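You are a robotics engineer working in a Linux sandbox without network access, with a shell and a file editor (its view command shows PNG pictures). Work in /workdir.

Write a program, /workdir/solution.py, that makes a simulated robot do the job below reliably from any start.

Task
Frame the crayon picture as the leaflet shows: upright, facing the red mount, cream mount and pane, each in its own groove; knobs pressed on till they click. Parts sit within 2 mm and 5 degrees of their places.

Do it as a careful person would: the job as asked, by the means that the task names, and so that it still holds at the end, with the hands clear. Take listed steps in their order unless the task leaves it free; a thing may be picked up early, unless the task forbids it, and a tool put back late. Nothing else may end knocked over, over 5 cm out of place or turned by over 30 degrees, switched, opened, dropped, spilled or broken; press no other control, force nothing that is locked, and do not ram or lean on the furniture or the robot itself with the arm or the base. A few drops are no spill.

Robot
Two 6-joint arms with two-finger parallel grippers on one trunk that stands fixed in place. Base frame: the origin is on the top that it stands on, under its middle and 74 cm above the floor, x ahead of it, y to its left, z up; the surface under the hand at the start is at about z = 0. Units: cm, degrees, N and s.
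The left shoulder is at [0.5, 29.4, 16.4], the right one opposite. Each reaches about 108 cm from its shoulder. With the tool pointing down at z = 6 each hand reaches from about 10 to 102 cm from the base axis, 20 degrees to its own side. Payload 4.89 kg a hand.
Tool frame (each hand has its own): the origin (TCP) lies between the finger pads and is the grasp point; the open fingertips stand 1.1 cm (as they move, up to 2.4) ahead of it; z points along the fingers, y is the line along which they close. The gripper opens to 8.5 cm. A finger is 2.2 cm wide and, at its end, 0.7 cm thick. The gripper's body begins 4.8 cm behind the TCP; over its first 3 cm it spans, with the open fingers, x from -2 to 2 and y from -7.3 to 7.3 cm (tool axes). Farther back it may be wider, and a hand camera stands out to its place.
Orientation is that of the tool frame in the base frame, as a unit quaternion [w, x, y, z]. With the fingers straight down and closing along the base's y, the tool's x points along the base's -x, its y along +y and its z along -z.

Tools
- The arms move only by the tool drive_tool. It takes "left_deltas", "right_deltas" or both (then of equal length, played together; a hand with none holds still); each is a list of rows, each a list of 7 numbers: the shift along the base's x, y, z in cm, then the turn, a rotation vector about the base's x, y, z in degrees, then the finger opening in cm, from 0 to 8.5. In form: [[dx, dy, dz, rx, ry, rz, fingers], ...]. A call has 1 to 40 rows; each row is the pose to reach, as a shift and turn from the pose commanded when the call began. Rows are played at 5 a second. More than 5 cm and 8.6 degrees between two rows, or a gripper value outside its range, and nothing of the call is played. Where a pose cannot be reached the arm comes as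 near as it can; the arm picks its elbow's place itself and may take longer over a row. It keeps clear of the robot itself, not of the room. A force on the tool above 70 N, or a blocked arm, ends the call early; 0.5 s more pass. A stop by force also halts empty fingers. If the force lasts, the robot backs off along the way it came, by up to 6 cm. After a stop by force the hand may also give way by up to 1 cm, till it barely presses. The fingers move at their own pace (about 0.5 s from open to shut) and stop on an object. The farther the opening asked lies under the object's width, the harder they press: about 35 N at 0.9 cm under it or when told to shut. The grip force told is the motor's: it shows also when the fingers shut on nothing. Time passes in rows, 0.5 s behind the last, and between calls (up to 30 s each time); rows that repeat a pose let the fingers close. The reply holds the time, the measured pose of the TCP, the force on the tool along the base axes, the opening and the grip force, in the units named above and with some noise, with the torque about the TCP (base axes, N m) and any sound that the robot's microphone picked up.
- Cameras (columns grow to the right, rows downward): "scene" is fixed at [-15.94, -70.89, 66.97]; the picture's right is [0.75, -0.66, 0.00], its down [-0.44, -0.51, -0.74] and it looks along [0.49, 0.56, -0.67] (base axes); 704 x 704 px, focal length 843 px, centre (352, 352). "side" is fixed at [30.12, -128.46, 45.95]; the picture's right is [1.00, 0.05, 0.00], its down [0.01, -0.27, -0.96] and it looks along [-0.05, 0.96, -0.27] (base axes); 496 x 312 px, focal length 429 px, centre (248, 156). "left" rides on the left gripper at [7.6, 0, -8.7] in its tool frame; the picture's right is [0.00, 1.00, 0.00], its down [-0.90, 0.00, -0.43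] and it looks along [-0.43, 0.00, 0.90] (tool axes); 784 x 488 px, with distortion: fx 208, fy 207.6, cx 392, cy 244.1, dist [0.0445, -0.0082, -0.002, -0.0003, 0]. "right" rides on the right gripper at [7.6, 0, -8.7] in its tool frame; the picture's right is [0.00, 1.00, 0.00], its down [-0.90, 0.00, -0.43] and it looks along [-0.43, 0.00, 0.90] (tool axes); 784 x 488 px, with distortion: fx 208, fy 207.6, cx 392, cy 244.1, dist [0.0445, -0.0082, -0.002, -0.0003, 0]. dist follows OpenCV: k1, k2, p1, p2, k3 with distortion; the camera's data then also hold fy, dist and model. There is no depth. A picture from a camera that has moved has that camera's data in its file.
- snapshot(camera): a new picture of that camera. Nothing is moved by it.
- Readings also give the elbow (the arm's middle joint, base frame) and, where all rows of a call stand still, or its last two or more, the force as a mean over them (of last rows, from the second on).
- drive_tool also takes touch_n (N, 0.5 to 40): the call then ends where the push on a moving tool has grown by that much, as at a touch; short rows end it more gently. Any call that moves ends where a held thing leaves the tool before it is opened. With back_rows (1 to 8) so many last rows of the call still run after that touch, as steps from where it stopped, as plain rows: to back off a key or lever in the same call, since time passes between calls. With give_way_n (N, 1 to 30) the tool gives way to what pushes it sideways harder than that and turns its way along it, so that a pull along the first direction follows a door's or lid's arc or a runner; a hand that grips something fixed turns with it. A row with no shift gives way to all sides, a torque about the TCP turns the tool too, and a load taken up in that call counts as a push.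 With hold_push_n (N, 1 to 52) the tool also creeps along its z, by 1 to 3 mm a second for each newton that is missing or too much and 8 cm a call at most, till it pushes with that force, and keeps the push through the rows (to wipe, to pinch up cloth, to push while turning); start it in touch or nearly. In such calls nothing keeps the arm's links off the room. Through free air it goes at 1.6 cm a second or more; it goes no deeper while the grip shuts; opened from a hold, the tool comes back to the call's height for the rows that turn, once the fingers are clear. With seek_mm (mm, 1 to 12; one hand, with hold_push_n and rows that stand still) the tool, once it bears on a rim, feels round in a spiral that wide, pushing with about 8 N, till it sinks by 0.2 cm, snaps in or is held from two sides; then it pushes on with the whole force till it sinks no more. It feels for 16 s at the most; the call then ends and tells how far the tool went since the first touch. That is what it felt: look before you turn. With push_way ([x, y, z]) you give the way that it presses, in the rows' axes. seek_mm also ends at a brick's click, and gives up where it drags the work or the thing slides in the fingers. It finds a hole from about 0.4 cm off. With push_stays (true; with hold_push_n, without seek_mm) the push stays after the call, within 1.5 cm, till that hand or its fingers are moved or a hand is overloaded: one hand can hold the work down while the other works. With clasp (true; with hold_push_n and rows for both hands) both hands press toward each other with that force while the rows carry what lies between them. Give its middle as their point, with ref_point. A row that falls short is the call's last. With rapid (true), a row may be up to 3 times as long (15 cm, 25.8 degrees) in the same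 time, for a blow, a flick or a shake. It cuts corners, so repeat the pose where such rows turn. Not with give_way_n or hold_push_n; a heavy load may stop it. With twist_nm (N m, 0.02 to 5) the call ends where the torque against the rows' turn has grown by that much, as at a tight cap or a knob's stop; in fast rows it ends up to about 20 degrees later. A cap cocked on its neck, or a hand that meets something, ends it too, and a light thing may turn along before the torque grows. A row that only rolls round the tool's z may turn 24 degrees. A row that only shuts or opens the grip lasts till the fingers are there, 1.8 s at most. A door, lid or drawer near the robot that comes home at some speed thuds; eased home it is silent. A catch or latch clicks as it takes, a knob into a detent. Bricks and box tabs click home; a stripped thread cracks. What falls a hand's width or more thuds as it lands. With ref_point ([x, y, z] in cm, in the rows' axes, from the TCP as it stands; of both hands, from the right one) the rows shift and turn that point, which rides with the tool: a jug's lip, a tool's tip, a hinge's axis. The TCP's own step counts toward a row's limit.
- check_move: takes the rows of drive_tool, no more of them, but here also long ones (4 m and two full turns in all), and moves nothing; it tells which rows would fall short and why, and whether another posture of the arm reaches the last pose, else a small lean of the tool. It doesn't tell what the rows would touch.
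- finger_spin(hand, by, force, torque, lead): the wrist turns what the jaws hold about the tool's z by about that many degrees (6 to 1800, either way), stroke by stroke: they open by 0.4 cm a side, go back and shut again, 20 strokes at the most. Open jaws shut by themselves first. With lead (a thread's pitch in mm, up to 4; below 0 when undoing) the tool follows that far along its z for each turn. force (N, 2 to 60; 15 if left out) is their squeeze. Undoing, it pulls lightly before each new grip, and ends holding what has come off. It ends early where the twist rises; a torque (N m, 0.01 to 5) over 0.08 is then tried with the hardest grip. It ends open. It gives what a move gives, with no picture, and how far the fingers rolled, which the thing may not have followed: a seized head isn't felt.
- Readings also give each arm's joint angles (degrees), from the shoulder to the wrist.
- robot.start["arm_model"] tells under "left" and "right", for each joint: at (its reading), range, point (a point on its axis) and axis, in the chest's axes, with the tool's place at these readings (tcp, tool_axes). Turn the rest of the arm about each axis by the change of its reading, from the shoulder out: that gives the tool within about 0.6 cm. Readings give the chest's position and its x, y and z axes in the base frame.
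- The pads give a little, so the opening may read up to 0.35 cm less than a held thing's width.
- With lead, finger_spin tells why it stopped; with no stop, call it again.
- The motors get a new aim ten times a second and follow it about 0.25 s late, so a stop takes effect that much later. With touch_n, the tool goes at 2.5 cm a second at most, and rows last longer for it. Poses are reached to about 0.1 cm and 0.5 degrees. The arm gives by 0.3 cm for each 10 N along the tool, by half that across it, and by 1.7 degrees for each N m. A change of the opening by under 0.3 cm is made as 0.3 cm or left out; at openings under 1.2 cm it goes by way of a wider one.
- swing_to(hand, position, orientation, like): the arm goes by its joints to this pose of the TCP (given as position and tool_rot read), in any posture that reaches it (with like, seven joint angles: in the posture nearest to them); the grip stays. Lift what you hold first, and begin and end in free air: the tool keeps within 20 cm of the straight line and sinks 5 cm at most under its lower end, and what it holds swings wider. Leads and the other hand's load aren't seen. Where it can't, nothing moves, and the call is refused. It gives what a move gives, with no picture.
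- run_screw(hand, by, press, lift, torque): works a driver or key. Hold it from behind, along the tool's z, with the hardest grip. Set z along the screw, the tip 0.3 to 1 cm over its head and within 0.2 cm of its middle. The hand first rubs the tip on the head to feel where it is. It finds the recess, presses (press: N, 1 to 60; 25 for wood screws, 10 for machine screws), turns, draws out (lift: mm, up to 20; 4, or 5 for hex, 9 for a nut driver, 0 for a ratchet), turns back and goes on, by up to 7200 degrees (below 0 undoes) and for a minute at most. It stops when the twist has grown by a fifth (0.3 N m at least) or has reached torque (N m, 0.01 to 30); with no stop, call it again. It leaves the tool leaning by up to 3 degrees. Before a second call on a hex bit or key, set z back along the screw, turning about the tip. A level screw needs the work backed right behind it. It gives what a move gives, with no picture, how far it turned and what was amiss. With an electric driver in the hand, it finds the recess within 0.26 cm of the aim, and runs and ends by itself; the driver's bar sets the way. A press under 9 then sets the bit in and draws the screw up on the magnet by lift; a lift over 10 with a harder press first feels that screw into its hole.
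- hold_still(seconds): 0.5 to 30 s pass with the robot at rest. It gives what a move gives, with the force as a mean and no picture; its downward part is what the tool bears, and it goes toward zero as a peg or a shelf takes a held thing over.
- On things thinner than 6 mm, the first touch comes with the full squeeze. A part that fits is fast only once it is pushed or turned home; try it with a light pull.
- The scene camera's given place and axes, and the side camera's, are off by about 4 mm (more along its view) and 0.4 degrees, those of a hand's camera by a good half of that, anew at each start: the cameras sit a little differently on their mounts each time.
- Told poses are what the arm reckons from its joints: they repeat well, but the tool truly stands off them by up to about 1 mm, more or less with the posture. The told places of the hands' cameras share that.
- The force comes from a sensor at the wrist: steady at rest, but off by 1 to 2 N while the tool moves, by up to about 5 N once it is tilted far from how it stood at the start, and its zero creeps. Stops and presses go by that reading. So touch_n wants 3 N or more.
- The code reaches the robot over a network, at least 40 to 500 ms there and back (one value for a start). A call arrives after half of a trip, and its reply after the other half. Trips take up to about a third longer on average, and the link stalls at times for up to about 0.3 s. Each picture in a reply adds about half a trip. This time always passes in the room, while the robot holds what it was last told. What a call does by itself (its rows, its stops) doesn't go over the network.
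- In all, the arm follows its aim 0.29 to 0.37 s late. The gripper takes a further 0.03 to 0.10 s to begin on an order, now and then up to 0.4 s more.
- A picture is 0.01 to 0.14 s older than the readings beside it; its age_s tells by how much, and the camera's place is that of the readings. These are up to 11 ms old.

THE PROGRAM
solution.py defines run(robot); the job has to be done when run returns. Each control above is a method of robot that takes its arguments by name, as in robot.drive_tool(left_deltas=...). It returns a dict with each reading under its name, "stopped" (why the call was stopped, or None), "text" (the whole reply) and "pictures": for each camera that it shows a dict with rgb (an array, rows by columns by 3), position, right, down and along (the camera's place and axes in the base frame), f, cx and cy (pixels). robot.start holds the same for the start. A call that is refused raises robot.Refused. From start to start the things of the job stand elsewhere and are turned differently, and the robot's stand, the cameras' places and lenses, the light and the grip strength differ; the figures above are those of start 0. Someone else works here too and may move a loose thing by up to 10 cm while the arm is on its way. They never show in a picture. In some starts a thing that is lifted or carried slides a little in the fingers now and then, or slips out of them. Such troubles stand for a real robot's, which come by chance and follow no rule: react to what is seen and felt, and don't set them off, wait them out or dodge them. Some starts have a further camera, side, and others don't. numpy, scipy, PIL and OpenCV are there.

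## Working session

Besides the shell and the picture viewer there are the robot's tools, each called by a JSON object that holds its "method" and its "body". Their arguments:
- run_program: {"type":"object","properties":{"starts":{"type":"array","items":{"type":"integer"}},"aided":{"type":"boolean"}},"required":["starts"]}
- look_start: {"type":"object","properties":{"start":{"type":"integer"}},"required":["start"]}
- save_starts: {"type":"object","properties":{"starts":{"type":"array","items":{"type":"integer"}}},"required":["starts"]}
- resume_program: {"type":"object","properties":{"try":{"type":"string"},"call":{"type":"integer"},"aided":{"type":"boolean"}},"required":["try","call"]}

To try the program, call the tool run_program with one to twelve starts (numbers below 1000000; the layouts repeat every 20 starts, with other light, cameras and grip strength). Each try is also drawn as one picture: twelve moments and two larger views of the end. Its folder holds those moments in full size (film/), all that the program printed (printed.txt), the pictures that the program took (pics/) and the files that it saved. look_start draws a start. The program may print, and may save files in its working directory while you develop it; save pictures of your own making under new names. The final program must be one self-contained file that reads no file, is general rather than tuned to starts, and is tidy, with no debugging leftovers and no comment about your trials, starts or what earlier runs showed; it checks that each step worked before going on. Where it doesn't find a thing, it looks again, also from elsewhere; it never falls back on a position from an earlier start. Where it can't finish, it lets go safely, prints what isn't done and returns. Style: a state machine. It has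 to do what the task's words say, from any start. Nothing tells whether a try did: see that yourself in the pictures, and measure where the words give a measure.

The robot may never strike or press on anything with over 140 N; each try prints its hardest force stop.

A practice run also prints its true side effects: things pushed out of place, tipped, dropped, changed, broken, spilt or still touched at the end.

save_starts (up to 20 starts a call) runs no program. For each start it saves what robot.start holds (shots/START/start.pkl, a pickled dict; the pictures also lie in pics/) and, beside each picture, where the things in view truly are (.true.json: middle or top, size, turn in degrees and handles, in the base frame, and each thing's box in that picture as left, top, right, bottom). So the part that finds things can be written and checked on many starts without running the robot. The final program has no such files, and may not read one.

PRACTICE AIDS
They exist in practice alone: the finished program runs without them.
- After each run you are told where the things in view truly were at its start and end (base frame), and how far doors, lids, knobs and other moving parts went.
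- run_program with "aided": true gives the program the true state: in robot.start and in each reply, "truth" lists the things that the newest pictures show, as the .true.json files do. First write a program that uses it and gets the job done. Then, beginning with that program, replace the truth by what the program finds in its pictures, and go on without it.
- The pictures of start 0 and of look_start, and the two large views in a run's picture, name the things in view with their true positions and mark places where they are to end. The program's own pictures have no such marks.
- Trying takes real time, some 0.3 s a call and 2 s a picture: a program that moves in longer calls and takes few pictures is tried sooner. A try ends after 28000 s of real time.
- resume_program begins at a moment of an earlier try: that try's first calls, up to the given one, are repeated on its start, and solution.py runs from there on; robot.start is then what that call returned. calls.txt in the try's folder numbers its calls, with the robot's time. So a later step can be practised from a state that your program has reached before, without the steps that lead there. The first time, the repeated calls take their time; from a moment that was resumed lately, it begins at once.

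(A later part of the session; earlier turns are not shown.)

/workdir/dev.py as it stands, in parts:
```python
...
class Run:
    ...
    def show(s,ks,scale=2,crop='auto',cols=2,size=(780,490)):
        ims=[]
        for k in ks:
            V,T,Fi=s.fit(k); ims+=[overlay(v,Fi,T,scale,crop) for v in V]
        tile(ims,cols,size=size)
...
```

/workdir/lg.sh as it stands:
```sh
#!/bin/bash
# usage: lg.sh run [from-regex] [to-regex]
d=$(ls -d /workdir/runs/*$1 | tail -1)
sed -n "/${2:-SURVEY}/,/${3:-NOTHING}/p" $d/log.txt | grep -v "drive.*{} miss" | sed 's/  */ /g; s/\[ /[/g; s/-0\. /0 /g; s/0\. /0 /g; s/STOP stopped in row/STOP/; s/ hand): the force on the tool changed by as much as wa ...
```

```bash
cd /workdir && W=260 ./lg.sh 048_start421 "593.9 == INSERT rail" "== APPROACH knob" | grep -v "fit#.*\(board\|leaflet\)" | cut -c1-260 | head -120; cat dev.py
```

```text
 593.9 == INSERT rail right call 301 cpu 60
 595.0 rest [0.4 -0.2 -0.5]
 597.1 drive right {'touch_n': 4} rel [-0.02 -0.04 2.56 0.34 0.07 -0.7 ] F [0 -0.2 -0.2] open 3.60 
 598.3 rest [0.2 -0.3 0 ]
 599.6 drive right {'touch_n': 4} rel [-0.02 -0.04 2.51 0.34 0.07 -0.7 ] F [0.6 -0.3 2.7] open 3.60 
 600.8 rest [0.6 -0.3 3.4]
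 603.2 == CARRY rail right call 307 cpu 60
 607.0 == ALIGN rail right call 310 cpu 60
 607.0 fit#563 foot [86, 87] 0.85 moved [0.02 0.13 -0.03 0 0 0.1 ]
 607.0 fit#566 rail [86, 87] 0.39 moved [0.54 0.02 -0.21 -0.03 -0.31 0.01]
 607.0 fit#569 rail [86, 87] 0.19 moved [-0.37 -0.05 -0.13 -0.09 0.63 -0.01]
 607.0 fit#572 rail [86, 87] 0.40 moved [-0.06 0 -0.09 0.04 0.04 0.09]
 607.0 fit#575 rail [86, 87] 0.39 moved [0.2 -0.01 0.36 -0.2 -0.35 0 ]
 607.0 fit#578 rail [86, 87] 0.48 moved [-0.29 -0.01 0.35 -0.09 0.02 0.03]
 607.0 joint#579 [86, 87] foot 0.87 [0.01 -0.04 -0.07 0.01 0 -0.13] | rail 0.44 [-0.22 0 -0.11 0.13 0.1 0.12] | post 0.72 [0.04 0.01 -0.01 -0.01 0.07 0.02] | post 0.67 [0.01 0.02 0.01 -0.06 0.01 -0.15] off [0.16 0.12 0.29 -0.04 0.07 0.01]
 613.5 drive right {'touch_n': 6} rel [0.02 -3.78 5.36 -0.3 -0.04 0.17] F [0.3 -0.5 -0.8] open 3.60 
 613.5 fit#582 foot [88, 89] 0.88 moved [0.03 -0.09 -0.02 0 0 0.06]
 613.5 fit#585 rail [88, 89] 0.09 moved [0.02 0 0.09 0.02 -0.16 0.02]
 613.5 fit#588 rail [88, 89] 0.10 moved [0.02 0 0.09 0.03 -0.01 0.04]
 613.5 fit#591 rail [88, 89] 0.11 moved [0 0 0.04 0 -0.05 0 ]
 613.5 fit#594 rail [88, 89] 0.14 moved [0.01 0 0.03 0.01 0.48 0.02]
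 613.5 fit#597 rail [88, 89] 0.11 moved [0 0 -0.01 -0.1 -0.57 -0.1 ]
 613.5 !! TROUBLE the rail is not where it was
 613.5 == RECOVER rail right call 315 cpu 70
 620.0 drive right {} rel [0.03 -3.84 5.36 0.26 -0.32 0.52] F [0.1 -0.3 -0.4] open 3.56 
 622.3 drive right {'touch_n': 20} rel [0.02 -3.83 6.91 0.26 -0.32 0.52] F [0.5 0.1 -0.3] open 3.56 
 623.4 drive right {'touch_n': 15} rel [0.03 -3.83 6.9 0.26 -0.32 0.52] F [0.2 0.2 -0.2] open 3.56 
 623.4 == EXAMINE rail right call 318 cpu 70
 641.5 fit#600 rail [90, 91, 92] 0.16 moved [0.07 0 0.08 0.05 -0.02 0.06]
 641.5 fit#603 rail [90, 91, 92] 0.11 moved [0.03 0 0.16 0.02 -0.12 0.05]
 641.5 fit#606 rail [90, 91, 92] 0.19 moved [0 0.01 0.05 0.03 -0.26 0.05]
 641.5 fit#609 rail [90, 91, 92] 0.20 moved [0 0 0.01 0.06 0.64 0.07]
 641.5 !! TROUBLE the rail is not where it was
 641.5 == RECOVER rail right call 325 cpu 77
 649.4 drive right {} rel [7.66 -3.78 20.01 0.13 -0.02 113.42] F [-0.7 -0.8 -1. ] open 3.56 
 651.7 drive right {'touch_n': 20} rel [7.66 -3.81 21.6 0.13 -0.02 113.42] F [-0.3 -0.1 -0.9] open 3.56 
 652.8 drive right {'touch_n': 15} rel [7.66 -3.81 21.6 0.13 -0.02 113.42] F [-0.4 -0.2 -0.7] open 3.56 
 652.8 == EXAMINE rail right call 328 cpu 77
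 677.6 fit#612 rail [93, 94, 95] 0.10 moved [0.04 0 0.09 0.06 -0.06 0.07]
 677.6 fit#615 rail [93, 94, 95] 0.12 moved [-0.06 -0.01 -0.02 -0.04 0 -0.04]
 677.6 fit#618 rail [93, 94, 95] 0.08 moved [0 0.01 0.09 0.01 -0.19 0 ]
 677.6 fit#621 rail [93, 94, 95] 0.17 moved [0 -0.01 0 0.08 0.6 0.06]
 677.6 fit#624 rail [93, 94, 95] 0.10 moved [0 0 0.04 0.07 0.73 0.06]
 677.6 !! TROUBLE the rail is not where it was
 677.6 == RECOVER rail right call 335 cpu 88
 686.5 drive right {} rel [8.19 -4.28 20.03 0.05 -0.04 -20.93] F [0 -0.1 -0.3] open 3.56 
 688.8 drive right {'touch_n': 20} rel [8.21 -4.28 21.53 0.05 -0.04 -20.93] F [-0.7 -0.1 -0.5] open 3.56 
 689.9 drive right {'touch_n': 15} rel [8.21 -4.28 21.54 0.05 -0.04 -20.93] F [-0.7 -0.1 -0.5] open 3.56 
 689.9 == SET_DOWN rail right call 338 cpu 88
 705.7 drive right {'touch_n': 4} rel [8.65 -12.66 -12.34 3.49 -14.17 23.34] F [0.5 -0.2 -0.1] open 3.56 STOP 28 (right) touch
 709.7 == SEARCH rail right call 343 cpu 89
 728.5 fit#627 foot [96, 97, 98, 99] 0.81 moved [0.07 -0.23 0 0 0 -0.35]
 728.5 fit#630 foot [96, 97, 98, 99] 0.86 moved [0.4 0.19 0 0 0 -0.38]
 728.5 fit#633 foot [96, 97, 98, 99] 0.36 moved [-0.08 0.13 0 0 0 0.47]
 728.5 fit#636 foot [96, 97, 98, 99] 0.31 moved [0.11 0.11 0 0 0 1.88]
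 728.5 fit#639 foot [96, 97, 98, 99] 0.33 moved [-1.55 0.85 0 0 0 -0.94]
 728.5 fit#642 foot [96, 97, 98, 99] 0.31 moved [0.01 -0.04 0 0 0 -1.49]
 728.5 fit#686 rail [96, 97, 98, 99] 0.33 moved [-0.02 0.03 0.1 0.1 0.08 0.48]
 750.2 fit#688 rail [96, 97, 98, 99, 100, 101, 102] 0.82 moved [0.07 0.08 -0.1 2.82 -0.26 0.17]
 750.2 fit#690 rail [96, 97, 98, 99, 100, 101, 102] 0.28 moved [-0.03 -0.02 0.16 -0.27 0.09 0.44]
 750.2 fit#692 rail [96, 97, 98, 99, 100, 101, 102] 0.02 moved [0.01 0.01 0.15 1.29 0.11 -0.29]
 794.4 fit#695 rail [103, 104, 105] 0.82 moved [-0.01 -0.04 0.01 -0.13 0 0.02]
 794.4 fit#698 rail [103, 104, 105] 0.82 moved [0.02 0.01 -0.16 0.33 0.08 0.16]
 794.4 fit#700 rail [103, 104, 105] 0.82 moved [0 0 0 0 0 0.]
 794.4 FOUND rail [34.89 -15.01 0.59] z axis [0 0 1.] y axis [-0.01 -1. 0 ] []
 794.4 misfit rail [-10.16 14.23 -15.12 0.15 0.03 23.51]
 794.4 == PLAN rail right call 368 cpu 134
 794.4 plan right rail grasp [0 0 2.5 0 0 180 ] open 6.0 direct True
 794.4 == APPROACH rail right call 368 cpu 134
 806.0 fit#702 rail [106] 0.77 moved [0.03 0.02 -0.03 -0.11 1.39 0.05]
 809.9 drive right {'touch_n': 5} miss [0.01 0.03 -0.05 0.08 0.01 0.21] F [0.2 -0.1 1.2] open 5.96 
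 809.9 == GRASP rail right call 374 cpu 134
 811.2 rest [0.1 0.2 0.9]
 817.1 drive right {'touch_n': 15} rel [10.14 -14.22 -13.15 1.81 0.22 -156.64] F [0.1 -0.1 -1. ] open 3.60 
 818.3 rest [0.3 0 -0.9]
 820.0 drive right {'touch_n': 15} rel [10.13 -14.25 -12.1 1.81 0.22 -156.64] F [-0.2 -0.1 -0.6] open 3.60 
 820.0 == CARRY rail right call 380 cpu 134
 827.9 == ALIGN rail right call 383 cpu 135
 827.9 fit#709 foot [109, 110] 0.83 moved [-0.04 -0.07 -0.02 0 0 0.02]
 827.9 fit#712 rail [109, 110] 0.72 moved [-0.02 0.01 0.08 -0.16 1. 0.05]
 827.9 fit#715 rail [109, 110] 0.54 moved [0.05 0.01 -0.58 0.13 0.13 -0.15]
 827.9 joint#716 [109, 110] foot 0.81 [-0.01 0.02 0.09 -0.02 0 0.15] | rail 0.46 [0.03 0.03 0.25 0 0.9 -0.11] | post 0.68 [0.02 0.02 0 -0.03 0.01 0.05] | post 0.80 [0.01 -0.06 0.01 0.13 0 -0.24] off [0.07 -0.17 -0.26 -0.09 -0.04 -0.07]
 830.5 drive right {'touch_n': 6} rel [-0.04 -3.98 5.24 -0.11 0.14 -0.04] F [-0.6 0.1 -0.6] open 3.60 
 830.5 fit#719 foot [111, 112] 0.83 moved [0.02 -0.04 -0.03 0 0 -0.09]
 830.5 fit#722 rail [111, 112] 0.81 moved [-0.1 -0.02 -0.43 -0.11 -0.53 -0.03]
 830.5 joint#723 [111, 112] foot 0.84 [-0.01 0.01 -0.03 0 0 0.12] | rail 0.80 [-0.01 0 -0.01 -0.08 0.08 0.01] | post 0.73 [0.02 0 0 0.01 0.01 0.04] | post 0.81 [0.01 -0.03 0 0.07 0.02 -0.08] off [-0.03 0 -0.14 0.09 0.04 -0.09]
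 833.0 drive right {'touch_n': 6} rel [0.04 -4.01 5.19 -0.02 0.03 -0.26] F [-0.7 -0.2 -0.4] open 3.60 
 833.0 fit#726 foot [113, 114] 0.81 moved [0.03 0 -0.02 0 0 -0.12]
 833.0 fit#729 rail [113, 114] 0.81 moved [0 -0.03 -0.02 0 -0.14 -0.05]
 833.0 fit#732 rail [113, 114] 0.53 moved [0.04 -0.01 -0.42 0 1.66 -0.23]
 833.0 joint#733 [113, 114] foot 0.43 [0.01 0.01 0 -0.01 0 0 ] | rail 0.52 [0.01 0 0.05 -0.03 0.08 0.01] | post 0.52 [0.05 0.02 0 -0.03 0.05 0.12] | post 0.73 [0.03 -0.01 0 0.02 0.04 -0.06] off [0.29 -0.47 -0.38 0.18 0.13 -0.14]
 837.2 drive right {'touch_n': 4} rel [0.1 0.01 5.22 0.26 0.12 -0.09] F [-0.2 0.7 0.1] open 3.60 
 839.9 drive right {'touch_n': 3} rel [0.12 -0.01 3.01 -0.05 -0.06 0.38] F [-0.2 0.4 0.7] open 3.60 
 841.2 == INSERT rail right call 394 cpu 138
 842.4 rest [0 0.8 0 ]
 844.5 drive right {'touch_n': 4} rel [0.1 -0.02 2.55 -0.05 -0.06 -0.2 ] F [-0.1 0.6 0.1] open 3.60 
 845.6 rest [-0.1 0.6 0.1]
 846.9 drive right {'touch_n': 4} rel [0.05 0.06 2.43 -0.05 -0.06 -0.2 ] F [-0.6 0.7 0.2] open 3.60 
 848.1 rest [-0.6 0.6 0.1]
 849.6 drive right {'touch_n': 4} rel [0.05 0.06 2.28 -0.05 -0.06 -0.2 ] F [-0.1 0.1 -0.4] open 3.60 
 850.8 rest [0.1 0.3 -0.5]
 852.2 drive right {'touch_n': 4} rel [0.06 0.05 2.07 -0.05 -0.06 -0.2 ] F [0 0.4 0 ] open 3.60 
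 853.4 rest [-0.1 0.3 -0.1]
 855.1 drive right {'touch_n': 12} rel [0.07 0.06 1.74 -0.05 -0.06 -0.2 ] F [0.1 0 -0.1] open 3.60 
 857.0 drive right {'touch_n': 12} rel [0.05 0.04 0.36 -0.05 -0.06 -0.2 ] F [0.3 -0.3 0.3] open 3.60 
 860.5 drive right {'touch_n': 12} rel [0.09 0.03 -0.04 -0.05 -0.06 -0.2 ] F [-0.7 0.3 0.6] open 3.60 STOP 14 (right) touch
 860.5 == RELEASE rail right call 406 cpu 138
 864.3 == VERIFY rail right call 408 cpu 138
 864.3 fit#736 foot [115, 116] 0.84 moved [-0.07 0 -0.02 0 0 0.01]
 864.3 fit#738 rail [115, 116] 0.79 moved [0.05 0.03 -0.09 -0.07 0.16 0 ]
 864.3 fit#740 rail [115, 116] 0.79 moved [0.06 0.03 -0.4 -0.17 0.26 0 ]
 864.3 fit#742 rail [115, 116] 0.30 moved [0.02 -0.04 0.03 -0.06 0.19 0.14]
 864.3 misfit rail [0.05 0.03 -0.09 -0.07 0.16 0 ]
 864.3 == PLAN right call 410 cpu 139
 864.3 plan right knob grasp [0 0 2.54 0 0 120 ] open 4.6 direct True
 864.3 == APPROACH knob right call 410 cpu 142
import pickle,glob,json,os
src=''.join(open(f).read() for f in sorted(glob.glob('/workdir/src/*.py')))
open('/workdir/tmp/all.py','w').write(src)
exec(compile(src,'/workdir/tmp/all.py','exec'))
np.set_printoptions(precision=3,suppress=True,linewidth=200)
def camT(c):
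    M=np.c_[c['right'],c['down'],c['along']]
    return rigid(c['position'],Rotation.from_matrix(M).as_matrix())
def qT(p,q): return rigid(p,Rotation.from_quat([q[1],q[2],q[3],q[0]]).as_matrix())
def overlay(view,fitted,things=(),scale=2,crop=None,width=1.5):
    im=cv2.resize(view.rgb[...,::-1].astype(np.uint8),None,fx=scale,fy=scale,interpolation=cv2.INTER_CUBIC)
    pts=[]
    for th in fitted:
        t=Trace(view,th,things,6)
        if not len(t.points): continue
        a,w=t.match(width)
        for o,n,ww in zip(t.origin,t.normal,w):
            p=(o+0.5)*scale-0.5; d=np.array([n[1],-n[0]])*scale*0.8
            cv2.line(im,tuple(((p-d)*16).astype(int).tolist()),tuple(((p+d)*16).astype(int).tolist()),(0,255,0) if ww>0.4 else (0,0,255),1,cv2.LINE_AA,4)
        pts.append(t.origin)
    if crop=='auto' and pts:
        P=np.vstack(pts); lo=np.maximum(P.min(0)-15,0).astype(int); hi=(P.max(0)+15).astype(int); crop=(*lo,*hi)
    if crop is not None and crop!='auto': im=im[int(crop[1]*scale):int(crop[3]*scale),int(crop[0]*scale):int(crop[2]*scale)]
    return im
def tile(ims,cols,out='/workdir/tmp/a.png',size=None):
    if size:
        ims=[cv2.resize(i,None,fx=min(size[0]/i.shape[1],size[1]/i.shape[0]),fy=min(size[0]/i.shape[1],size[1]/i.shape[0]),interpolation=cv2.INTER_AREA) for i in ims]
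    H=max(i.shape[0] for i in ims);W=max(i.shape[1] for i in ims)
    ims=[cv2.copyMakeBorder(i,0,H-i.shape[0],0,W-i.shape[1],0) for i in ims]
    while len(ims)%cols: ims.append(np.zeros_like(ims[0]))
    cv2.imwrite(out,np.vstack([np.hstack(ims[r:r+cols]) for r in range(0,len(ims),cols)]))
def fitdims(make,x0,things_of,views,iters=6,width=1.0,others=()):
    """joint fit of shape dimensions (numeric) and poses"""
    x=np.array(x0,float)
    for it in range(iters):
        sh=make(x)
        for t in things_of: t.shape=sh
        refine(things_of,views,list(things_of)+list(others),(width,))
        unk=list(things_of)+[v.offset for v in views]+list({id(v.mount):v.mount for v in views}.values())
        unk=[u for u in unk if u.sigma.any()]
        sig=np.concatenate([u.sigma for u in unk]); free=sig>0
        J=[];A=[];W=[]
        for v in views:
            for th in things_of:
                th.shape=sh
                t=Trace(v,th,list(things_of)+list(others),6)
                if not len(t.points): continue
                eye=inverse(v.seen(th))[:3,3]
                E=sh.edges(eye); e=E[t.edge]; al=np.linalg.norm(t.points-e[:,0],axis=1)/np.linalg.norm(e[:,1]-e[:,0],axis=1)
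                cols=[]
                for k in range(len(x)):
                    x2=x.copy();x2[k]+=1e-5;E2=make(x2).edges(eye)
                    if len(E2)!=len(E): cols.append(np.zeros(len(al)));continue
                    e2=E2[t.edge];p2=e2[:,0]+(e2[:,1]-e2[:,0])*al[:,None]
                    c=np.sum((v.pixels(carry(v.seen(th),p2))-t.origin)*t.normal,1)*1e5
                    cols.append(np.where(np.abs(c)<500,c,0))
                a,w=t.match(width)
                J.append(np.c_[t.slopes(unk)[:,free],np.array(cols).T]);A.append(a);W.append(w*t.weight/0.49)
        J=np.vstack(J);A=np.concatenate(A);W=np.concatenate(W)
        off=np.r_[np.concatenate([gap(u.guess,u.pose) for u in unk])[free],np.zeros(len(x))]
        pr=np.r_[sig[free]**-2,np.full(len(x),10.)]
        N=J.T@(J*W[:,None])+np.diag(pr); st=np.linalg.solve(N,J.T@(W*A)-off*pr)
        x+=st[-len(x):]; s=np.zeros(len(sig)); s[free]=st[:-len(x)]
        for u,o in zip(unk,s.reshape(-1,6)): u.pose=u.pose@nudge(o)
    print('dims',x,'sd',np.sqrt(np.diag(np.linalg.inv(N)))[-len(x):],'rms',np.sqrt(np.average(A**2,weights=W)))
    return x
def truth_things(T):
    out=[]
    for t in T:
        n,c,y=t['name'],t['centre'],t['yaw']; z=t['foot_top_z'][0]
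        if 'foot' in n: out.append(Thing('foot',flat(c[0],c[1],0,y)))
        elif 'post' in n: out.append(Thing('post',flat(c[0],c[1],z,y)))
        elif 'rail' in n: out.append(Thing('rail',flat(c[0],c[1],z,y)))
        elif 'knob' in n: out.append(Thing('knob',flat(c[0],c[1],z,y)))
        elif 'board' in n: out.append(Thing('board',flat(c[0],c[1],0,y)))
        elif 'leaflet' in n: out.append(Thing('leaflet',flat(c[0],c[1],0,y+90)@shift(-9.65)))
        else:
            k='red mount' if 'red' in n else 'cream mount' if 'cream' in n else 'pane' if 'pane' in n else 'picture'
            out.append(Thing(k,flat(*c,y)@turn(x=-t['tilt'])@shift(z=-6.04)))
    return out
def load_start(i):
    s=pickle.load(open(f'/workdir/shots/{i}/start.pkl','rb')); T={}
    for f in sorted(glob.glob(f'/workdir/shots/{i}/pics/*.true.json')):
        for t in json.load(open(f))['things']: T[(t['name'],tuple(t['centre']))]=t
    tools={h:qT(s[h+'_position'],s[h+'_tool_rot']) for h in HANDS}
    V={h:View(s['pictures'][h],h,tools,{h:8.5 for h in HANDS},Unknown(CAMERA_MOUNT)) for h in HANDS}
    return s,truth_things(T.values()),V
def load_views(d):
    out,truth=pickle.load(open(d+'/views.pkl','rb'))
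    m={h:Unknown(CAMERA_MOUNT) for h in HANDS}
    n=int(d.split('start')[-1])%20
    return [View(p,h,t,o,m[h]) for p,h,t,o in out],load_start(n)[1]

class Run:
    def __init__(s,d):
        s.d=d if '/' in d else glob.glob('/workdir/runs/*'+d)[-1]
        s.V,s.F=pickle.load(open(s.d+'/fits.pkl','rb'))
    def grey(s,h):
        G=vars(s).setdefault('G',{})
        if h not in G:
            V=[s.view(i,grey=False) for i in [i for i,v in enumerate(s.V) if v[1]==h][:2]]; balance(V); G[h]=V[0].mount.grey
        return G[h]
    def view(s,i,off=None,mount=CAMERA_MOUNT,grey=True):
        p,h,t,o=s.V[i]; p=dict(p); p['rgb']=cv2.imdecode(p['png'],1)
        m=Mount(); m.pose=mount; m.expect(np.zeros(6)); m.grey=s.grey(h) if grey else None; v=View(p,h,t,o,m); v.id=i
        if off is not None: v.offset=Unknown(off)
        return v
    def fit(s,k):
        f=s.F[k]; V=[s.view(*v) for v in f['views']]
        T=[Thing(n,p) for n,p,_,_ in f['things']]
        for t,(_,_,par,piv) in zip(T,f['things']): t.parent=T[par] if isinstance(par,int) else par; t.pivot=piv
        return V,T,[T[i] for i in f['fitted']]
    def show(s,ks,scale=2,crop='auto',cols=2,size=(780,490)):
        ims=[]
        for k in ks:
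            V,T,Fi=s.fit(k); ims+=[overlay(v,Fi,T,scale,crop) for v in V]
        tile(ims,cols,size=size)
class Fake:
    class Refused(Exception): pass
    def __init__(s,tools=None,openings=None):
        s.T=dict(tools or {'left':hand_pose((46,33,40),0),'right':hand_pose((46,-33,40),0)}); s.O=dict(openings or {'left':8.5,'right':8.5})
        s.start=s.read(); s.start['arm_model']={'left':{'point':[[6,42,0]]},'right':{'point':[[6,-42,0]]}}; s.start['chest position']=[0,0,16.4]
    def read(s):
        r={'stopped':None,'text':'','time_s':0}
        for h in HANDS:
            q=Rotation.from_matrix(s.T[h][:3,:3]).as_quat(); r[h+'_position']=list(s.T[h][:3,3]); r[h+'_tool_rot']=[q[3],*q[:3]]; r[h+'_grip_width']=s.O[h]; r[h+'_ft_force']=[0,0,0]
        return r
    def hold_still(s,**k): return s.read()
    def drive_tool(s,**k):
        for h in HANDS:
            if h+'_deltas' in k:
                row=k[h+'_deltas'][-1]; s.T[h]=rigid(s.T[h][:3,3]+row[:3],turn(*row[3:6])[:3,:3]@s.T[h][:3,:3]); s.O[h]=row[6]
        return s.read()
import io
def load_job(run,call,state=None):
    S=pickle.load(open(glob.glob('/workdir/runs/*'+run)[-1]+'/states.pkl','rb'))
    n,st,data=[s for s in S if s[0]==call and (state is None or s[1]==state)][0]
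    fake=Fake()
    class U(pickle.Unpickler):
        def persistent_load(s,p): return globals()[p[1]] if p[0]=='c' else SHAPES[p[1]] if p[0]=='s' else fake
    job=U(io.BytesIO(data)).load()
    fake.T=job.rig.tools(); fake.O={h:job.rig.opening(h) for h in HANDS}
    return job
```

```bash
cd /workdir && cat > tmp/v1.py <<'EOF'
from dev import *
R=Run('048_start421')
R.show([501,511],scale=3,size=(900,560))
EOF
./py tmp/v1.py; cat src/c_vision.py
```

```text
# --------------------------------------------------------------------------
# Pictures, and fitting shapes to their edges
# --------------------------------------------------------------------------

CAMERA_MOUNT = shift(7.6, 0, -8.75) @ turn(y=-25.5) @ turn(z=90)
PROFILE_STEP = 0.5
UNIT_STEPS = [nudge(1e-3 * row) for row in np.eye(6)]


def fingertip(opening):
    """How far the fingertips stand ahead of the TCP."""
    return 5.715 * np.sqrt(1 - (opening / 11.43 - 0.103) ** 2) - 3.285


def gripper_boxes(opening):
    """What the gripper hides, in the tool frame."""
    half, tip = opening / 2, fingertip(opening)
    boxes = [box(3.9, 4.5, (-16, -6.8)), box(2.0, 4.5, (-8, -4.8))]
    for side in (-1, 1):
        boxes += [box(1.15, (side * half, side * (half + 0.8)), (tip - 4, tip + 0.03)),
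                  box(1.15, (side * (half + 0.7), side * (half + 1.6)), (tip - 4, tip - 0.3)),
                  box(2.0, (side * half, side * (half + 3.4)), (-8, tip - 3.5)),
                  box(2.0, (side * half, side * 7.4), (-8, tip - 5.5))]
    return boxes


class Unknown:
    """A pose that pictures can correct; sigma tells how far it may be from its guess."""

    def __init__(self, pose, sigma=(0,) * 6):
        self.pose, self.pivot = pose, np.eye(4)
        self.expect(sigma)

    def expect(self, sigma):
        self.guess, self.sigma = self.pose.copy(), np.array(sigma, float)

    def stepped(self, step):
        return self.pose @ about(self.pivot, step)

    def strayed(self):
        return gap(self.guess @ self.pivot, self.pose @ self.pivot)


class Mount(Unknown):
    """How a camera sits on its hand, and the tone in which it shows the bare table."""

    def __init__(self):
        super().__init__(CAMERA_MOUNT)
        self.grey = None


class Thing(Unknown):
    """A shape whose pose is given in the room, on its parent thing, or in a hand's tool frame."""

    def __init__(self, name, pose, parent=None):
        super().__init__(pose)
        self.name, self.shape, self.parent = name, SHAPES[name], parent

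    def world(self, tools=None):
        if self.parent in HANDS:
            return tools[self.parent] @ self.pose
        return self.pose if self.parent is None else self.parent.world() @ self.pose


class View:
    """One picture of a hand camera, with both hands as they stood."""

    def __init__(self, picture, hand, tools, openings, mount):
        self.hand, self.tools, self.openings, self.mount = hand, tools, openings, mount
        self.offset = Unknown(np.eye(4))
        self.focal = np.array([picture["f"], picture.get("fy", picture["f"])])
        self.centre = np.array([picture["cx"], picture["cy"]]) - 0.5
        self.dist = picture.get("dist", np.zeros(5))
        self.rgb = np.asarray(picture["rgb"], np.float32)
        smooth = cv2.GaussianBlur(self.rgb, (0, 0), 0.6)
        self.tone = 12 * np.sqrt(smooth + 20)
        grain = self.tone - cv2.GaussianBlur(self.tone, (0, 0), 1.5)
        self.faint = 0.5 + 1.2 * float(np.median(np.abs(grain)))
        self.colours = None

    def tool(self, hand):
        return self.tools[hand] @ self.offset.pose if hand == self.hand else self.tools[hand]

    def camera(self):
        return self.tool(self.hand) @ self.mount.pose

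    def seen(self, thing):
        """The thing's pose in the camera's axes."""
        return inverse(self.camera()) @ thing.world({hand: self.tool(hand) for hand in HANDS})

    def pixels(self, points):
        """Pixels of points given in the camera's axes; far outside for what is out of view."""
        depth = np.maximum(points[..., 2], 1e-6)
        x, y = points[..., 0] / depth, points[..., 1] / depth
        ahead = x * x + y * y < 4.5
        x, y = np.where(ahead, x, 0), np.where(ahead, y, 0)
        r2 = x * x + y * y
        k1, k2, p1, p2, k3 = self.dist
        radial = 1 + r2 * (k1 + r2 * (k2 + r2 * k3))
        u = x * radial + 2 * p1 * x * y + p2 * (r2 + 2 * x * x)
        v = y * radial + 2 * p2 * x * y + p1 * (r2 + 2 * y * y)
        return np.where(ahead[..., None], np.stack([u, v], -1) * self.focal + self.centre, -1e3)

    def inside(self, pixels, margin=4):
        size = np.array(self.rgb.shape[1::-1])
        return np.all((pixels > margin) & (pixels < size - 1 - margin), axis=-1)

    def depth(self, rays, things):
        """How many of its own lengths each ray (camera axes) runs till it meets a gripper or a thing."""
        to_camera = inverse(self.camera())
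        solids = [(to_camera @ self.tool(h), gripper_boxes(self.openings[h]), 0.05) for h in HANDS]
        solids += [(self.seen(thing), thing.shape.solids, 0.04) for thing in things]
        return np.min([first_hit(rays, *solid) for solid in solids], axis=0)

    def hidden(self, points, things, own=None):
        """Which points (camera axes) lie behind a gripper, one of the things or their own thing."""
        blocked = self.depth(points, things) < 1 - 0.3 / np.linalg.norm(points, axis=-1)
        return blocked | (first_hit(points, self.seen(own), own.shape.solids, -0.03) < 1) if own else blocked


def first_hit(rays, pose, boxes, grow):
    eye, runs = inverse(pose)[:3, 3], pose[:3, :3].T @ rays.reshape(-1, 3).T
    reciprocal = 1 / np.where(np.abs(runs) < 1e-9, 1e-9, runs)
    nearest = np.full(runs.shape[1], 1e3)
    for low, high in boxes:
        a, b = (low - grow - eye)[:, None] * reciprocal, (high + grow - eye)[:, None] * reciprocal
        enter, leave = np.minimum(a, b).max(0), np.maximum(a, b).min(0)
        nearest = np.where((enter < leave) & (enter > 0), np.minimum(enter, nearest), nearest)
    return nearest.reshape(rays.shape[:-1])


def sample(image, pixels):
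    """Bilinear values of an image at an array of pixels."""
    count = pixels[..., 0].size
    padded = np.zeros((-(-count // 1024) * 1024, 2), np.float32)
    padded[:count] = pixels.reshape(-1, 2)
    values = cv2.remap(image, padded.reshape(-1, 1024, 2), None, cv2.INTER_LINEAR,
                       borderMode=cv2.BORDER_REPLICATE)
    return values.reshape((-1,) + image.shape[2:])[:count].reshape(pixels.shape[:-1] + image.shape[2:])


class Trace:
    """The visible edges of one thing in one view, and the contrast found across them."""

    def __init__(self, view, thing, things, reach):
        self.view, self.thing = view, thing
        pose = view.seen(thing)
        edges = thing.shape.edges(inverse(pose)[:3, 3])
        spans = np.linalg.norm(edges[:, 1] - edges[:, 0], axis=1)
        ranges = np.linalg.norm(carry(pose, edges.mean(1)), axis=1)
        counts = np.clip(np.round(spans / ranges * view.focal[0] / 7), 1, 30).astype(int)
        self.edge = np.repeat(np.arange(len(edges)), counts)
        along = np.concatenate([(np.arange(n) + 0.5) / n for n in counts])
        start, run = edges[self.edge, 0], (edges[:, 1] - edges[:, 0])[self.edge]
        points = start + run * along[:, None]
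        half = 0.4 * run / counts[self.edge, None]
        ends = np.stack([carry(pose, points - half), carry(pose, points + half)])
        tips = view.pixels(ends)
        tangent = tips[1] - tips[0]
        length = np.linalg.norm(tangent, axis=1)
        keep = view.inside(tips).all(0) & (length > 1.0)
        keep &= ~view.hidden(ends, [t for t in things if t is not thing], thing).any(0)
        self.points, self.edge, tangent = points[keep], self.edge[keep], tangent[keep]
        self.way = np.abs(run[keep]).argmax(1)
        self.normal = tangent[:, ::-1] * (1, -1) / length[keep, None]
        self.origin = self.project()
        self.weight = np.minimum(length[keep] / 5, 1) / self.crowding(length[keep]) ** 2
        self.offsets = np.arange(-reach, reach + 0.01, PROFILE_STEP)
        self.profile = self.contrast(tangent) if keep.any() else np.zeros((0, len(self.offsets)))

    def crowding(self, lengths):
        """For each sample, about how many edges run too close beside it to be told apart."""
        between = self.origin[None] - self.origin[:, None]
        across = np.abs(np.einsum("ijk,ik->ij", between, self.normal))
        beside = np.linalg.norm(between, axis=-1) < np.hypot(across, 0.63 * lengths[None])
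        beside &= (self.edge[None] != self.edge[:, None]) & (np.abs(self.normal @ self.normal.T) > 0.9)
        return 1 + np.sum(beside * np.clip(3.2 - across, 0, 1), axis=1)

    def contrast(self, tangent):
        offsets = np.r_[self.offsets[0] - PROFILE_STEP, self.offsets, self.offsets[-1] + PROFILE_STEP]
        strip = (self.origin[:, None, None] + offsets[None, :, None, None] * self.normal[:, None, None]
                 + np.linspace(-0.5, 0.5, 5)[None, None, :, None] * tangent[:, None, None])
        tones = sample(self.view.tone, strip).mean(2)
        return np.linalg.norm(tones[:, 2:] - tones[:, :-2], axis=-1) / np.sqrt(3)

    def project(self):
        return self.view.pixels(carry(self.view.seen(self.thing), self.points))

    def moved(self):
        """How far each sample has gone across its edge since the picture was read."""
        return np.sum((self.project() - self.origin) * self.normal, axis=1)

    def slopes(self, unknowns):
        """Pixels across each edge for a unit step in each of the unknowns' six ways."""
        base, result = self.moved(), np.zeros((len(self.points), 6 * len(unknowns)))
        for index, unknown in enumerate(unknowns):
            if unknown in (self.thing, self.thing.parent, self.view.offset, self.view.mount):
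                pose = unknown.pose
                for way in np.flatnonzero(unknown.sigma):
                    unknown.pose = unknown.stepped(UNIT_STEPS[way])
                    result[:, 6 * index + way] = (self.moved() - base) * 1e3
                    unknown.pose = pose
        return result

    def peaks(self):
        """Places across each edge where the contrast peaks, and how clear each peak is."""
        left, middle, right = self.profile[:, :-2], self.profile[:, 1:-1], self.profile[:, 2:]
        is_peak = (middle > left) & (middle >= right)
        bend = np.minimum(left - 2 * middle + right, -1e-6)
        places = self.offsets[1:-1] + PROFILE_STEP * np.clip(0.5 * (left - right) / bend, -1, 1)
        rival = 0.25 * ndimage.maximum_filter1d(middle, 13, axis=1)
        clear = middle ** 2 / (middle ** 2 + (1.5 * self.view.faint) ** 2 + rival ** 2)
        return places, np.where(is_peak, clear, 0)

    def match(self, width):
        """Each sample's distance to the best peak within about width pixels, and its worth."""
        places, clear = self.peaks()
        apart = places - self.moved()[:, None]
        worth = clear / (1 + (apart / width) ** 2) ** 2
        best = worth.argmax(1)[:, None]
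        return np.take_along_axis(apart, best, 1)[:, 0], np.take_along_axis(worth, best, 1)[:, 0]


def agreement(traces, unseen=0.0):
    """How well the pictures show the traced edges, from 0 to 1. Edges of each direction count alike."""
    ways, weights = (np.concatenate([getattr(t, name) for t in traces] + [[]]) for name in ("way", "weight"))
    if weights.sum() < 4:
        return unseen
    worth = np.concatenate([t.match(2.0)[1] for t in traces if len(t.points)])
    amounts = np.bincount(ways.astype(int), weights)
    return float(np.average(worth, weights=weights / np.maximum(amounts, 12)[ways.astype(int)]))


def support(thing, views, things, unseen=0.0):
    return agreement([Trace(view, thing, things, 6) for view in views], unseen)


def search(thing, views, things, spread):
    """Move a thing to where its edges meet the most contrast, within spread (six half ranges)."""
    ways = np.flatnonzero(spread)
    spread, kept = np.array(spread, float)[ways], thing.sigma
    thing.sigma = np.isin(np.arange(6), ways).astype(float)
    traces = [Trace(view, thing, things, 24) for view in views]
    slopes = np.vstack([t.slopes([thing])[:, ways] for t in traces])
    thing.sigma = kept
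    if len(slopes) < 4:
        return
    weight = np.concatenate([t.weight for t in traces])
    ridges = np.vstack([np.pad(t.peaks()[1], ((0, 0), (1, 1))) for t in traces])
    rows, middle = np.arange(len(slopes)), ridges.shape[1] // 2
    chance = np.random.default_rng(0)
    starts = np.vstack([np.zeros(len(ways)), chance.uniform(-1, 1, (2500, len(ways)))])
    for blur, scatter in ((2.0, 0.2), (1.3, 0.07), (0.8, 0.025), (0.8, 0)):
        kernel = np.exp(-0.5 * (np.arange(-12, 13) * PROFILE_STEP / blur) ** 2)
        padded = np.pad(ridges, ((0, 0), (12, 12)))
        field = np.max([k * padded[:, i:i + ridges.shape[1]] for i, k in enumerate(kernel)], axis=0)
        columns = np.round((starts * spread) @ slopes.T / PROFILE_STEP).astype(int) + middle
        scores = field[rows, np.clip(columns, 0, 2 * middle)] @ weight / weight.sum()
        best = starts[np.argsort(0.01 * (starts ** 2).sum(1) - scores)[:25]]
        starts = np.vstack([best, np.repeat(best, 50, 0) + chance.normal(0, scatter, (1250, len(ways)))])
    step = np.zeros(6)
    step[ways] = best[0] * spread
    thing.pose = thing.stepped(nudge(step))


def refine(fitted, views, things, widths=(2.0, 1.2, 0.8)):
    """Least-squares fit of all free poses to the edges; returns each fitted thing's support."""
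    unknowns = list(fitted) + [v.offset for v in views] + list({id(v.mount): v.mount for v in views}.values())
    unknowns = [u for u in unknowns if u.sigma.any()]
    sigma = np.concatenate([u.sigma for u in unknowns] + [np.zeros(0)])
    free = sigma > 0
    for width in widths:
        traces = [Trace(view, thing, things, 6) for view in views for thing in fitted]
        traces = [t for t in traces if len(t.points)]
        if not traces or not free.any():
            break
        slopes = np.vstack([t.slopes(unknowns) for t in traces])[:, free]
        for _ in range(4):
            apart, worth = map(np.concatenate, zip(*[t.match(width) for t in traces]))
            weight = worth * np.concatenate([t.weight for t in traces]) / 0.7 ** 2
            off = np.concatenate([u.strayed() for u in unknowns])[free]
            normal = slopes.T @ (slopes * weight[:, None]) + np.diag(sigma[free] ** -2)
            step = np.zeros(len(sigma))
            step[free] = np.linalg.solve(normal, slopes.T @ (weight * apart) - off / sigma[free] ** 2)
            for unknown, own_step in zip(unknowns, step.reshape(-1, 6)):
                unknown.pose = unknown.stepped(nudge(own_step))
    return [agreement([t for t in traces if t.thing is thing]) for thing in fitted]
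```

View /workdir/tmp/a.png

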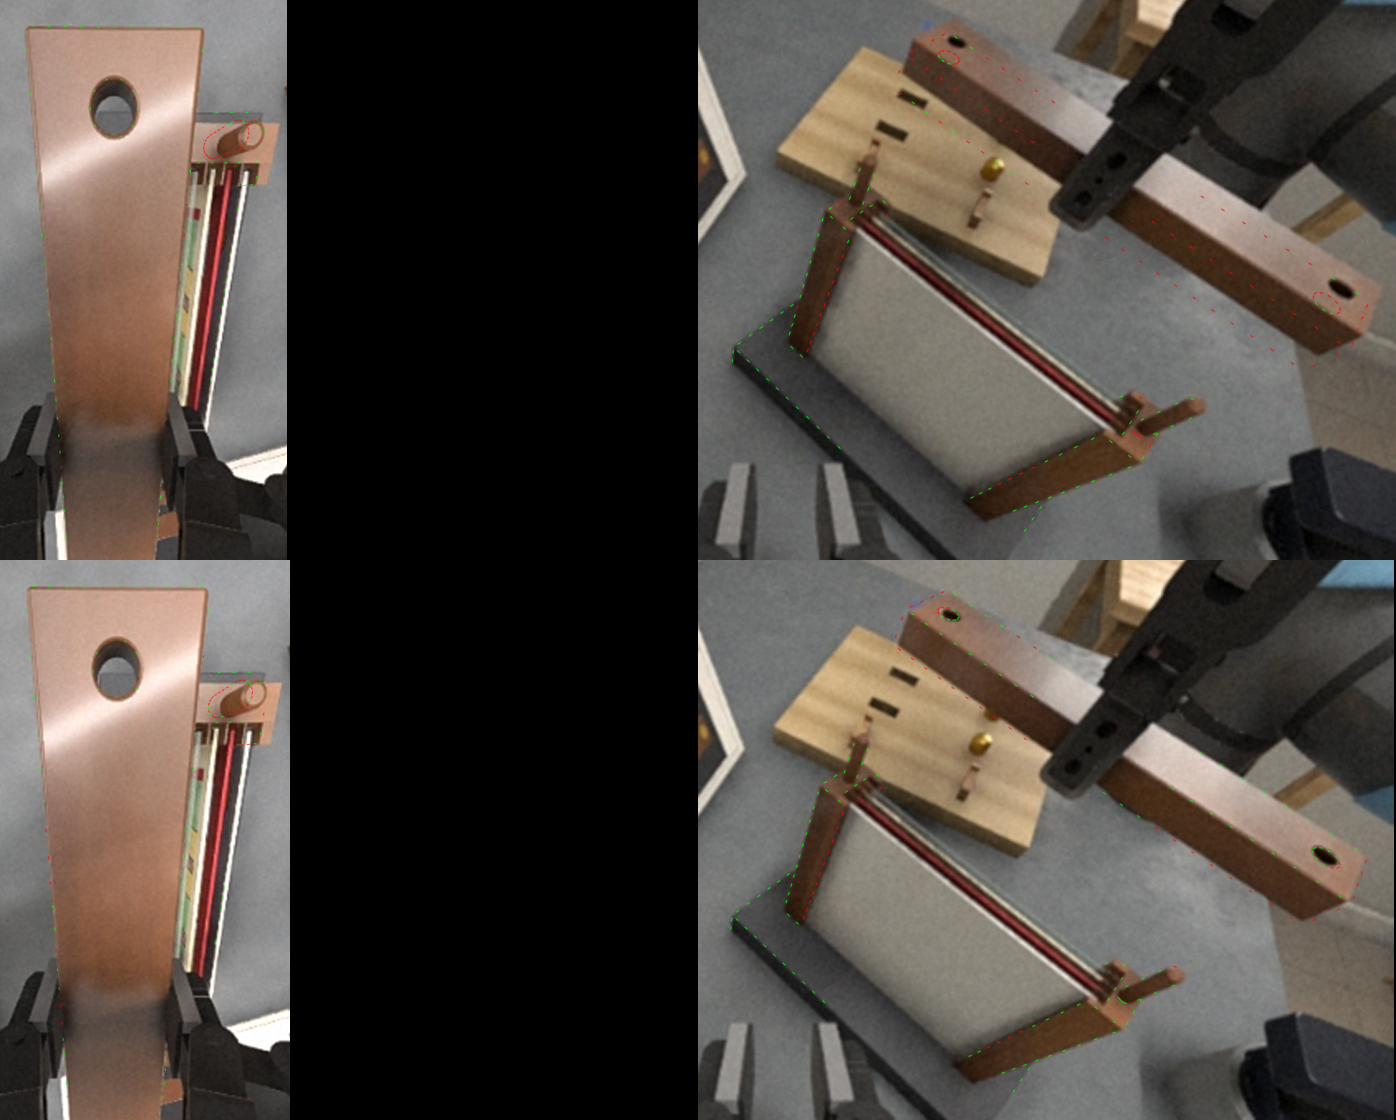

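```bash
cd /workdir && sed -n 1,227p src/g_scout.py
```

```text
# --------------------------------------------------------------------------
# Keeping track of the things
# --------------------------------------------------------------------------

LEVEL = np.array([1, 1, 0, 0, 0, 0.0])
TURNED = np.array([0, 0, 0, 0, 0, 1.0])
POSTURE_ERROR = np.array([0.08, 0.08, 0.08, 0.1, 0.1, 0.1])
FREE_SIGMA, FREE_STRIDE = np.array([0.4, 0.4, 0.4, 4, 4, 4]), np.array([1, 1, 1, 6, 6, 6.0])
PADS, SLIDES = shift(z=1.4), np.array([1, 0, 1, 0, 1, 0])
HELD_SIGMA, ASKEW_SIGMA = np.array([0.25, 0.03, 0.2, 0.4, 1.2, 0.4]), np.array([0.25, 0.03, 0.2, 1.0, 1.2, 1.0])
SKEWS = [about(PADS, turn(x, 0, z)) for x, z in ((0, 0), (2, -2.5), (-2, 2.5), (2, 2.5), (-2, -2.5))]
SEAT_SIGMA = np.array([0.1, 0.08, 0.08, 0.4, 0.3, 0.7])
OVERVIEWS = (((42, 32, 38, 0), (38, 8, 38, 0)), ((36, 24, 42, 0), (46, 14, 36, -40)),
             ((48, 34, 44, 25), (32, 4, 42, 0)))


class Lost(Trouble):
    """A thing is not where it was last seen."""

    def __init__(self, thing):
        super().__init__(f"the {thing.name} is not where it was")
        self.thing = thing


def face_points(heights, half=6.0):
    return grid(np.linspace(-half, half, 9), 0, heights)


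def sky(picture, views):
    """How much sky the picture has where it should; a face that is not seen counts as neither way."""
    views = [view for view in views if inverse(view.seen(picture))[1, 3] > 4]
    share = colour_share("sky", picture, face_points((9.5, 10.2, 10.9)), views, [])
    return 0.2 if share is None else share


def flips(part):
    """The part's pose, and the three that fill the same box the other ways round."""
    return [part.pose @ about(part.shape.centre, turn(*axis)) for axis in np.vstack([np.zeros(3), 180 * np.eye(3)])]


def rolls(post):
    """A post's pose rolled by quarter turns, with a face level if it lies, and either end first."""
    pose = post.pose @ post.shape.centre
    level = np.degrees(np.arctan2(pose[2, 1], pose[2, 0])) if abs(pose[2, 2]) < 0.9 else 0
    return [pose @ turn(z=level + roll) @ turn(x=end) @ inverse(post.shape.centre)
            for roll in range(0, 360, 90) for end in (0, 180)]


def between_pads(part):
    """The nearest pose in the tool frame in which a held part lies square between the pads."""
    across = part.pose[:3, np.abs(part.pose[1, :3]).argmax()]
    square = Rotation.align_vectors([(0, 1, 0)], [across * np.sign(across[1])])[0].as_matrix()
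    pose = about(PADS, rigid(rotation=square)) @ part.pose
    return shift(y=-(pose @ part.shape.centre)[1, 3]) @ pose


def telling(part, sigma):
    """Six amounts without the turns, if the part is too round to show them."""
    return np.array(sigma, float) * (1, 1, 1, *[part.name != "knob"] * 3)


def alike(first, second):
    return first.name == second.name or first.name in SHEETS and second.name in SHEETS


def pinched(shape, pose, opening):
    """Whether a shape with that pose in the tool frame lies against both pads."""
    tip = fingertip(opening)
    pads = [grid((-1, 0, 1), side * opening / 2, tip - np.arange(0.2, 3.5, 0.5)) for side in (-1, 1)]
    return all(box_gap(np.c_[pad, np.full(len(pad), 0.25)], pose, shape.bulk) < 0 for pad in pads)


class Scout:
    """Looks for the things with the hands' cameras."""

    def __init__(self, rig):
        self.rig, self.rounds, self.slots = rig, 0, []

    def overview(self):
        """Pictures of the whole table, from other places each time."""
        rig, views = self.rig, []
        for hand in HANDS:
            if not rig.things:
                rig.lift(hand, max(38 - rig.tool(hand)[2, 3], 0), 4)
            rig.park(hand)
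        for hand in HANDS:
            for x, y, z, yaw in OVERVIEWS[self.rounds % len(OVERVIEWS)]:
                rig.travel(hand, hand_pose((x, SIDE[hand] * y, z), SIDE[hand] * yaw))
                views.append(rig.look(hand))
                views[-1].offset.expect(POSTURE_ERROR)
            balance(views[-2:])
            rig.park(hand)
        self.rounds += 1
        return views

    def look_at(self, hand, points, facings, distance):
        """A list with a picture of the points from about one of the facings, if the hand can get there."""
        if not self.rig.travel_to_any(hand, self.rig.vantages(hand, points, facings, distance)):
            return []
        view = self.rig.look(hand)
        view.offset.expect(POSTURE_ERROR)
        return [view]

    def fit(self, thing, views, sigma, spread=None):
        """Fit a thing where it was or, if clearly better, within spread; returns a score from 0 to 1."""
        things, starts, fits = self.rig.things, [thing.pose], []
        if spread is not None:
            search(thing, views, things, spread)
            starts.append(thing.pose)
        for start, bonus in zip(starts, (0.04, 0)):
            thing.pose = start
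            thing.expect(sigma)
            fits.append((refine([thing], views, things)[0] + bonus, thing.pose, start))
        _, thing.pose, thing.guess = max(fits, key=lambda fit: fit[0])
        return refine([thing], views, things, (0.8,))[0] * min(2 * looks_right(thing, views, things), 1)

    def fit_best(self, thing, starts, views, sigma, spread=None):
        """Fit a thing from each of several starts, of which the first is the likeliest; returns the best score."""
        fits = []
        for index, thing.pose in enumerate(starts):
            fits.append((self.fit(thing, views, sigma, spread) + 0.03 * (index == 0), thing.pose))
        score, thing.pose = max(fits, key=lambda fit: fit[0])
        thing.expect(sigma)
        return score

    def best_along(self, thing, poses, views, count):
        """Of a row of poses, those at which the thing's edges are best shown."""
        rates = np.array([support(thing, views, self.rig.things) for thing.pose in poses])
        peaks = np.flatnonzero(rates == ndimage.maximum_filter1d(rates, 7))
        return [poses[index] for index in peaks[np.argsort(-rates[peaks])][:count]]

    def track(self, thing, views, sigma, spread, least=0.4):
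        """Bring a thing's pose up to date."""
        before = thing.pose
        if self.fit(thing, views, sigma, spread) < least:
            thing.pose = before
            raise Lost(thing)

    def track_seated(self, part, views):
        """Fit a part where it was put in or, if clearly better, higher up."""
        seat, part.pivot = part.pose, part.shape.centre
        seated = self.fit(part, views, telling(part, SEAT_SIGMA)) + 0.12, part.pose
        rises = np.arange(2.2 if part.name in SHEETS else 0.3, 6, 0.15)  # any lower, a sheet looks like its neighbours
        starts = self.best_along(part, [shift(z=rise) @ seat for rise in rises], views, 2)
        raised = self.fit_best(part, starts, views, telling(part, 2 * SEAT_SIGMA)), part.pose
        score, part.pose = max(seated, raised, key=lambda fit: fit[0])
        if score < 0.5:
            part.pose = seat
            raise Lost(part)

    def glance(self, hand):
        """Check that the foot and the boards stand where they did, as far as a camera shows them."""
        view, things = self.rig.look(hand), self.rig.things
        for thing in things:
            if thing.name in ("foot", "board") and Trace(view, thing, things, 6).weight.sum() > 30:
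                before = thing.pose
                score, thing.pose = self.fit(thing, [view], LEVEL + TURNED, LEVEL + 2 * TURNED), before
                if score < 0.45:
                    raise Lost(thing)

    def sightings(self, name, top, yaws, count):
        """Things of one shape anywhere on the table, as pairs of a score and the thing, best first."""
        found = [Thing(name, pose) for pose in top.candidates(SHAPES[name], yaws, count)]
        scores = [self.fit(thing, top.views, LEVEL + 3 * TURNED, LEVEL + 4 * TURNED) for thing in found]
        return sorted(((s, t) for s, t in zip(scores, found) if s > 0.42), key=lambda pair: -pair[0])

    def survey(self):
        """Find the foot, the leaflet and the two boards with what they bear."""
        self.rig.things = []
        top = TopView(self.overview())
        found = {name: self.sightings(name, top, np.arange(*span, 3), count) for name, span, count in
                 (("foot", (0, 180), 3), ("leaflet", (-45, 46), 2), ("board", (0, 180), 6))}
        for name, sightings in found.items():
            if not sightings:
                raise Trouble(f"no {name} is to be seen")
        boards = [(score, Thing("board", board.pose @ turn(z=yaw)))
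                  for score, board in found["board"] for yaw in (0, 180)]

        def cradled(board):
            return [Thing(name, pose, board) for name, pose in CRADLES]

        def slotted(board):
            return [Thing("pane", pose, board) for pose in SLOTS]

        def parts_score(score, board):
            return score * np.mean([looks_right(part, top.views, []) for part in cradled(board)])

        def sheets_score(score, board):
            for sheet in (sheets := slotted(board)):
                sheet.expect((0.2, 0.1, 0, 3, 0, 0))
            return score * np.mean(refine(sheets, top.views, []))

        parts_board = max(boards, key=lambda pair: parts_score(*pair))[1]
        boards = [pair for pair in boards if np.linalg.norm(gap(pair[1].pose, parts_board.pose)[:3]) > 22]
        if not boards:
            raise Trouble("only one board is to be seen")
        sheet_board = max(boards, key=lambda pair: sheets_score(*pair))[1]
        self.rig.things = [found["foot"][0][1], found["leaflet"][0][1], parts_board, sheet_board,
                           *cradled(parts_board), *slotted(sheet_board)]
        self.slots = [Thing("slot", pose, sheet_board) for pose in SLOTS]

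    def calibrate(self, hand, foot):
        """Find how a camera sits on its hand, from pictures of the foot at several turns and heights."""
        rig, views = self.rig, []
        rig.park(OTHER[hand], [rig.posture(hand, hand_pose(foot.pose[:3, 3] + (0, 0, 20), 0))])
        for yaw, height in ((80, 22), (0, 12), (-90, 24), (-160, 14)):
            goals = [hand_pose((*foot.pose[:2, 3], height + rise), SIDE[hand] * yaw) @ shift(x=-4)
                     for rise in (0, 4, 8, 13)]
            if rig.travel_to_any(hand, goals):
                views.append(rig.look(hand))
        if len(views) < 3:
            raise Trouble("the foot cannot be looked at from enough sides")
        for view in views:
            view.offset.expect(POSTURE_ERROR / 2)
        mount = rig.mounts[hand]
        mount.pose = CAMERA_MOUNT
        mount.expect((0.3, 0.3, 0.3, 0.4, 0.4, 0.4))
        fitted = [thing for thing in rig.things if thing.name in ("foot", "board")]
        for thing in fitted:
            thing.expect((0.5, 0.5, 0.03, 0, 0, 1))
        refine(fitted, views, rig.things, (4, 3, 2, 1.2, 0.8))
        mount.expect(np.zeros(6))
        if min(support(foot, [view], rig.things) for view in views) < 0.4:
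            raise Lost(foot)
```

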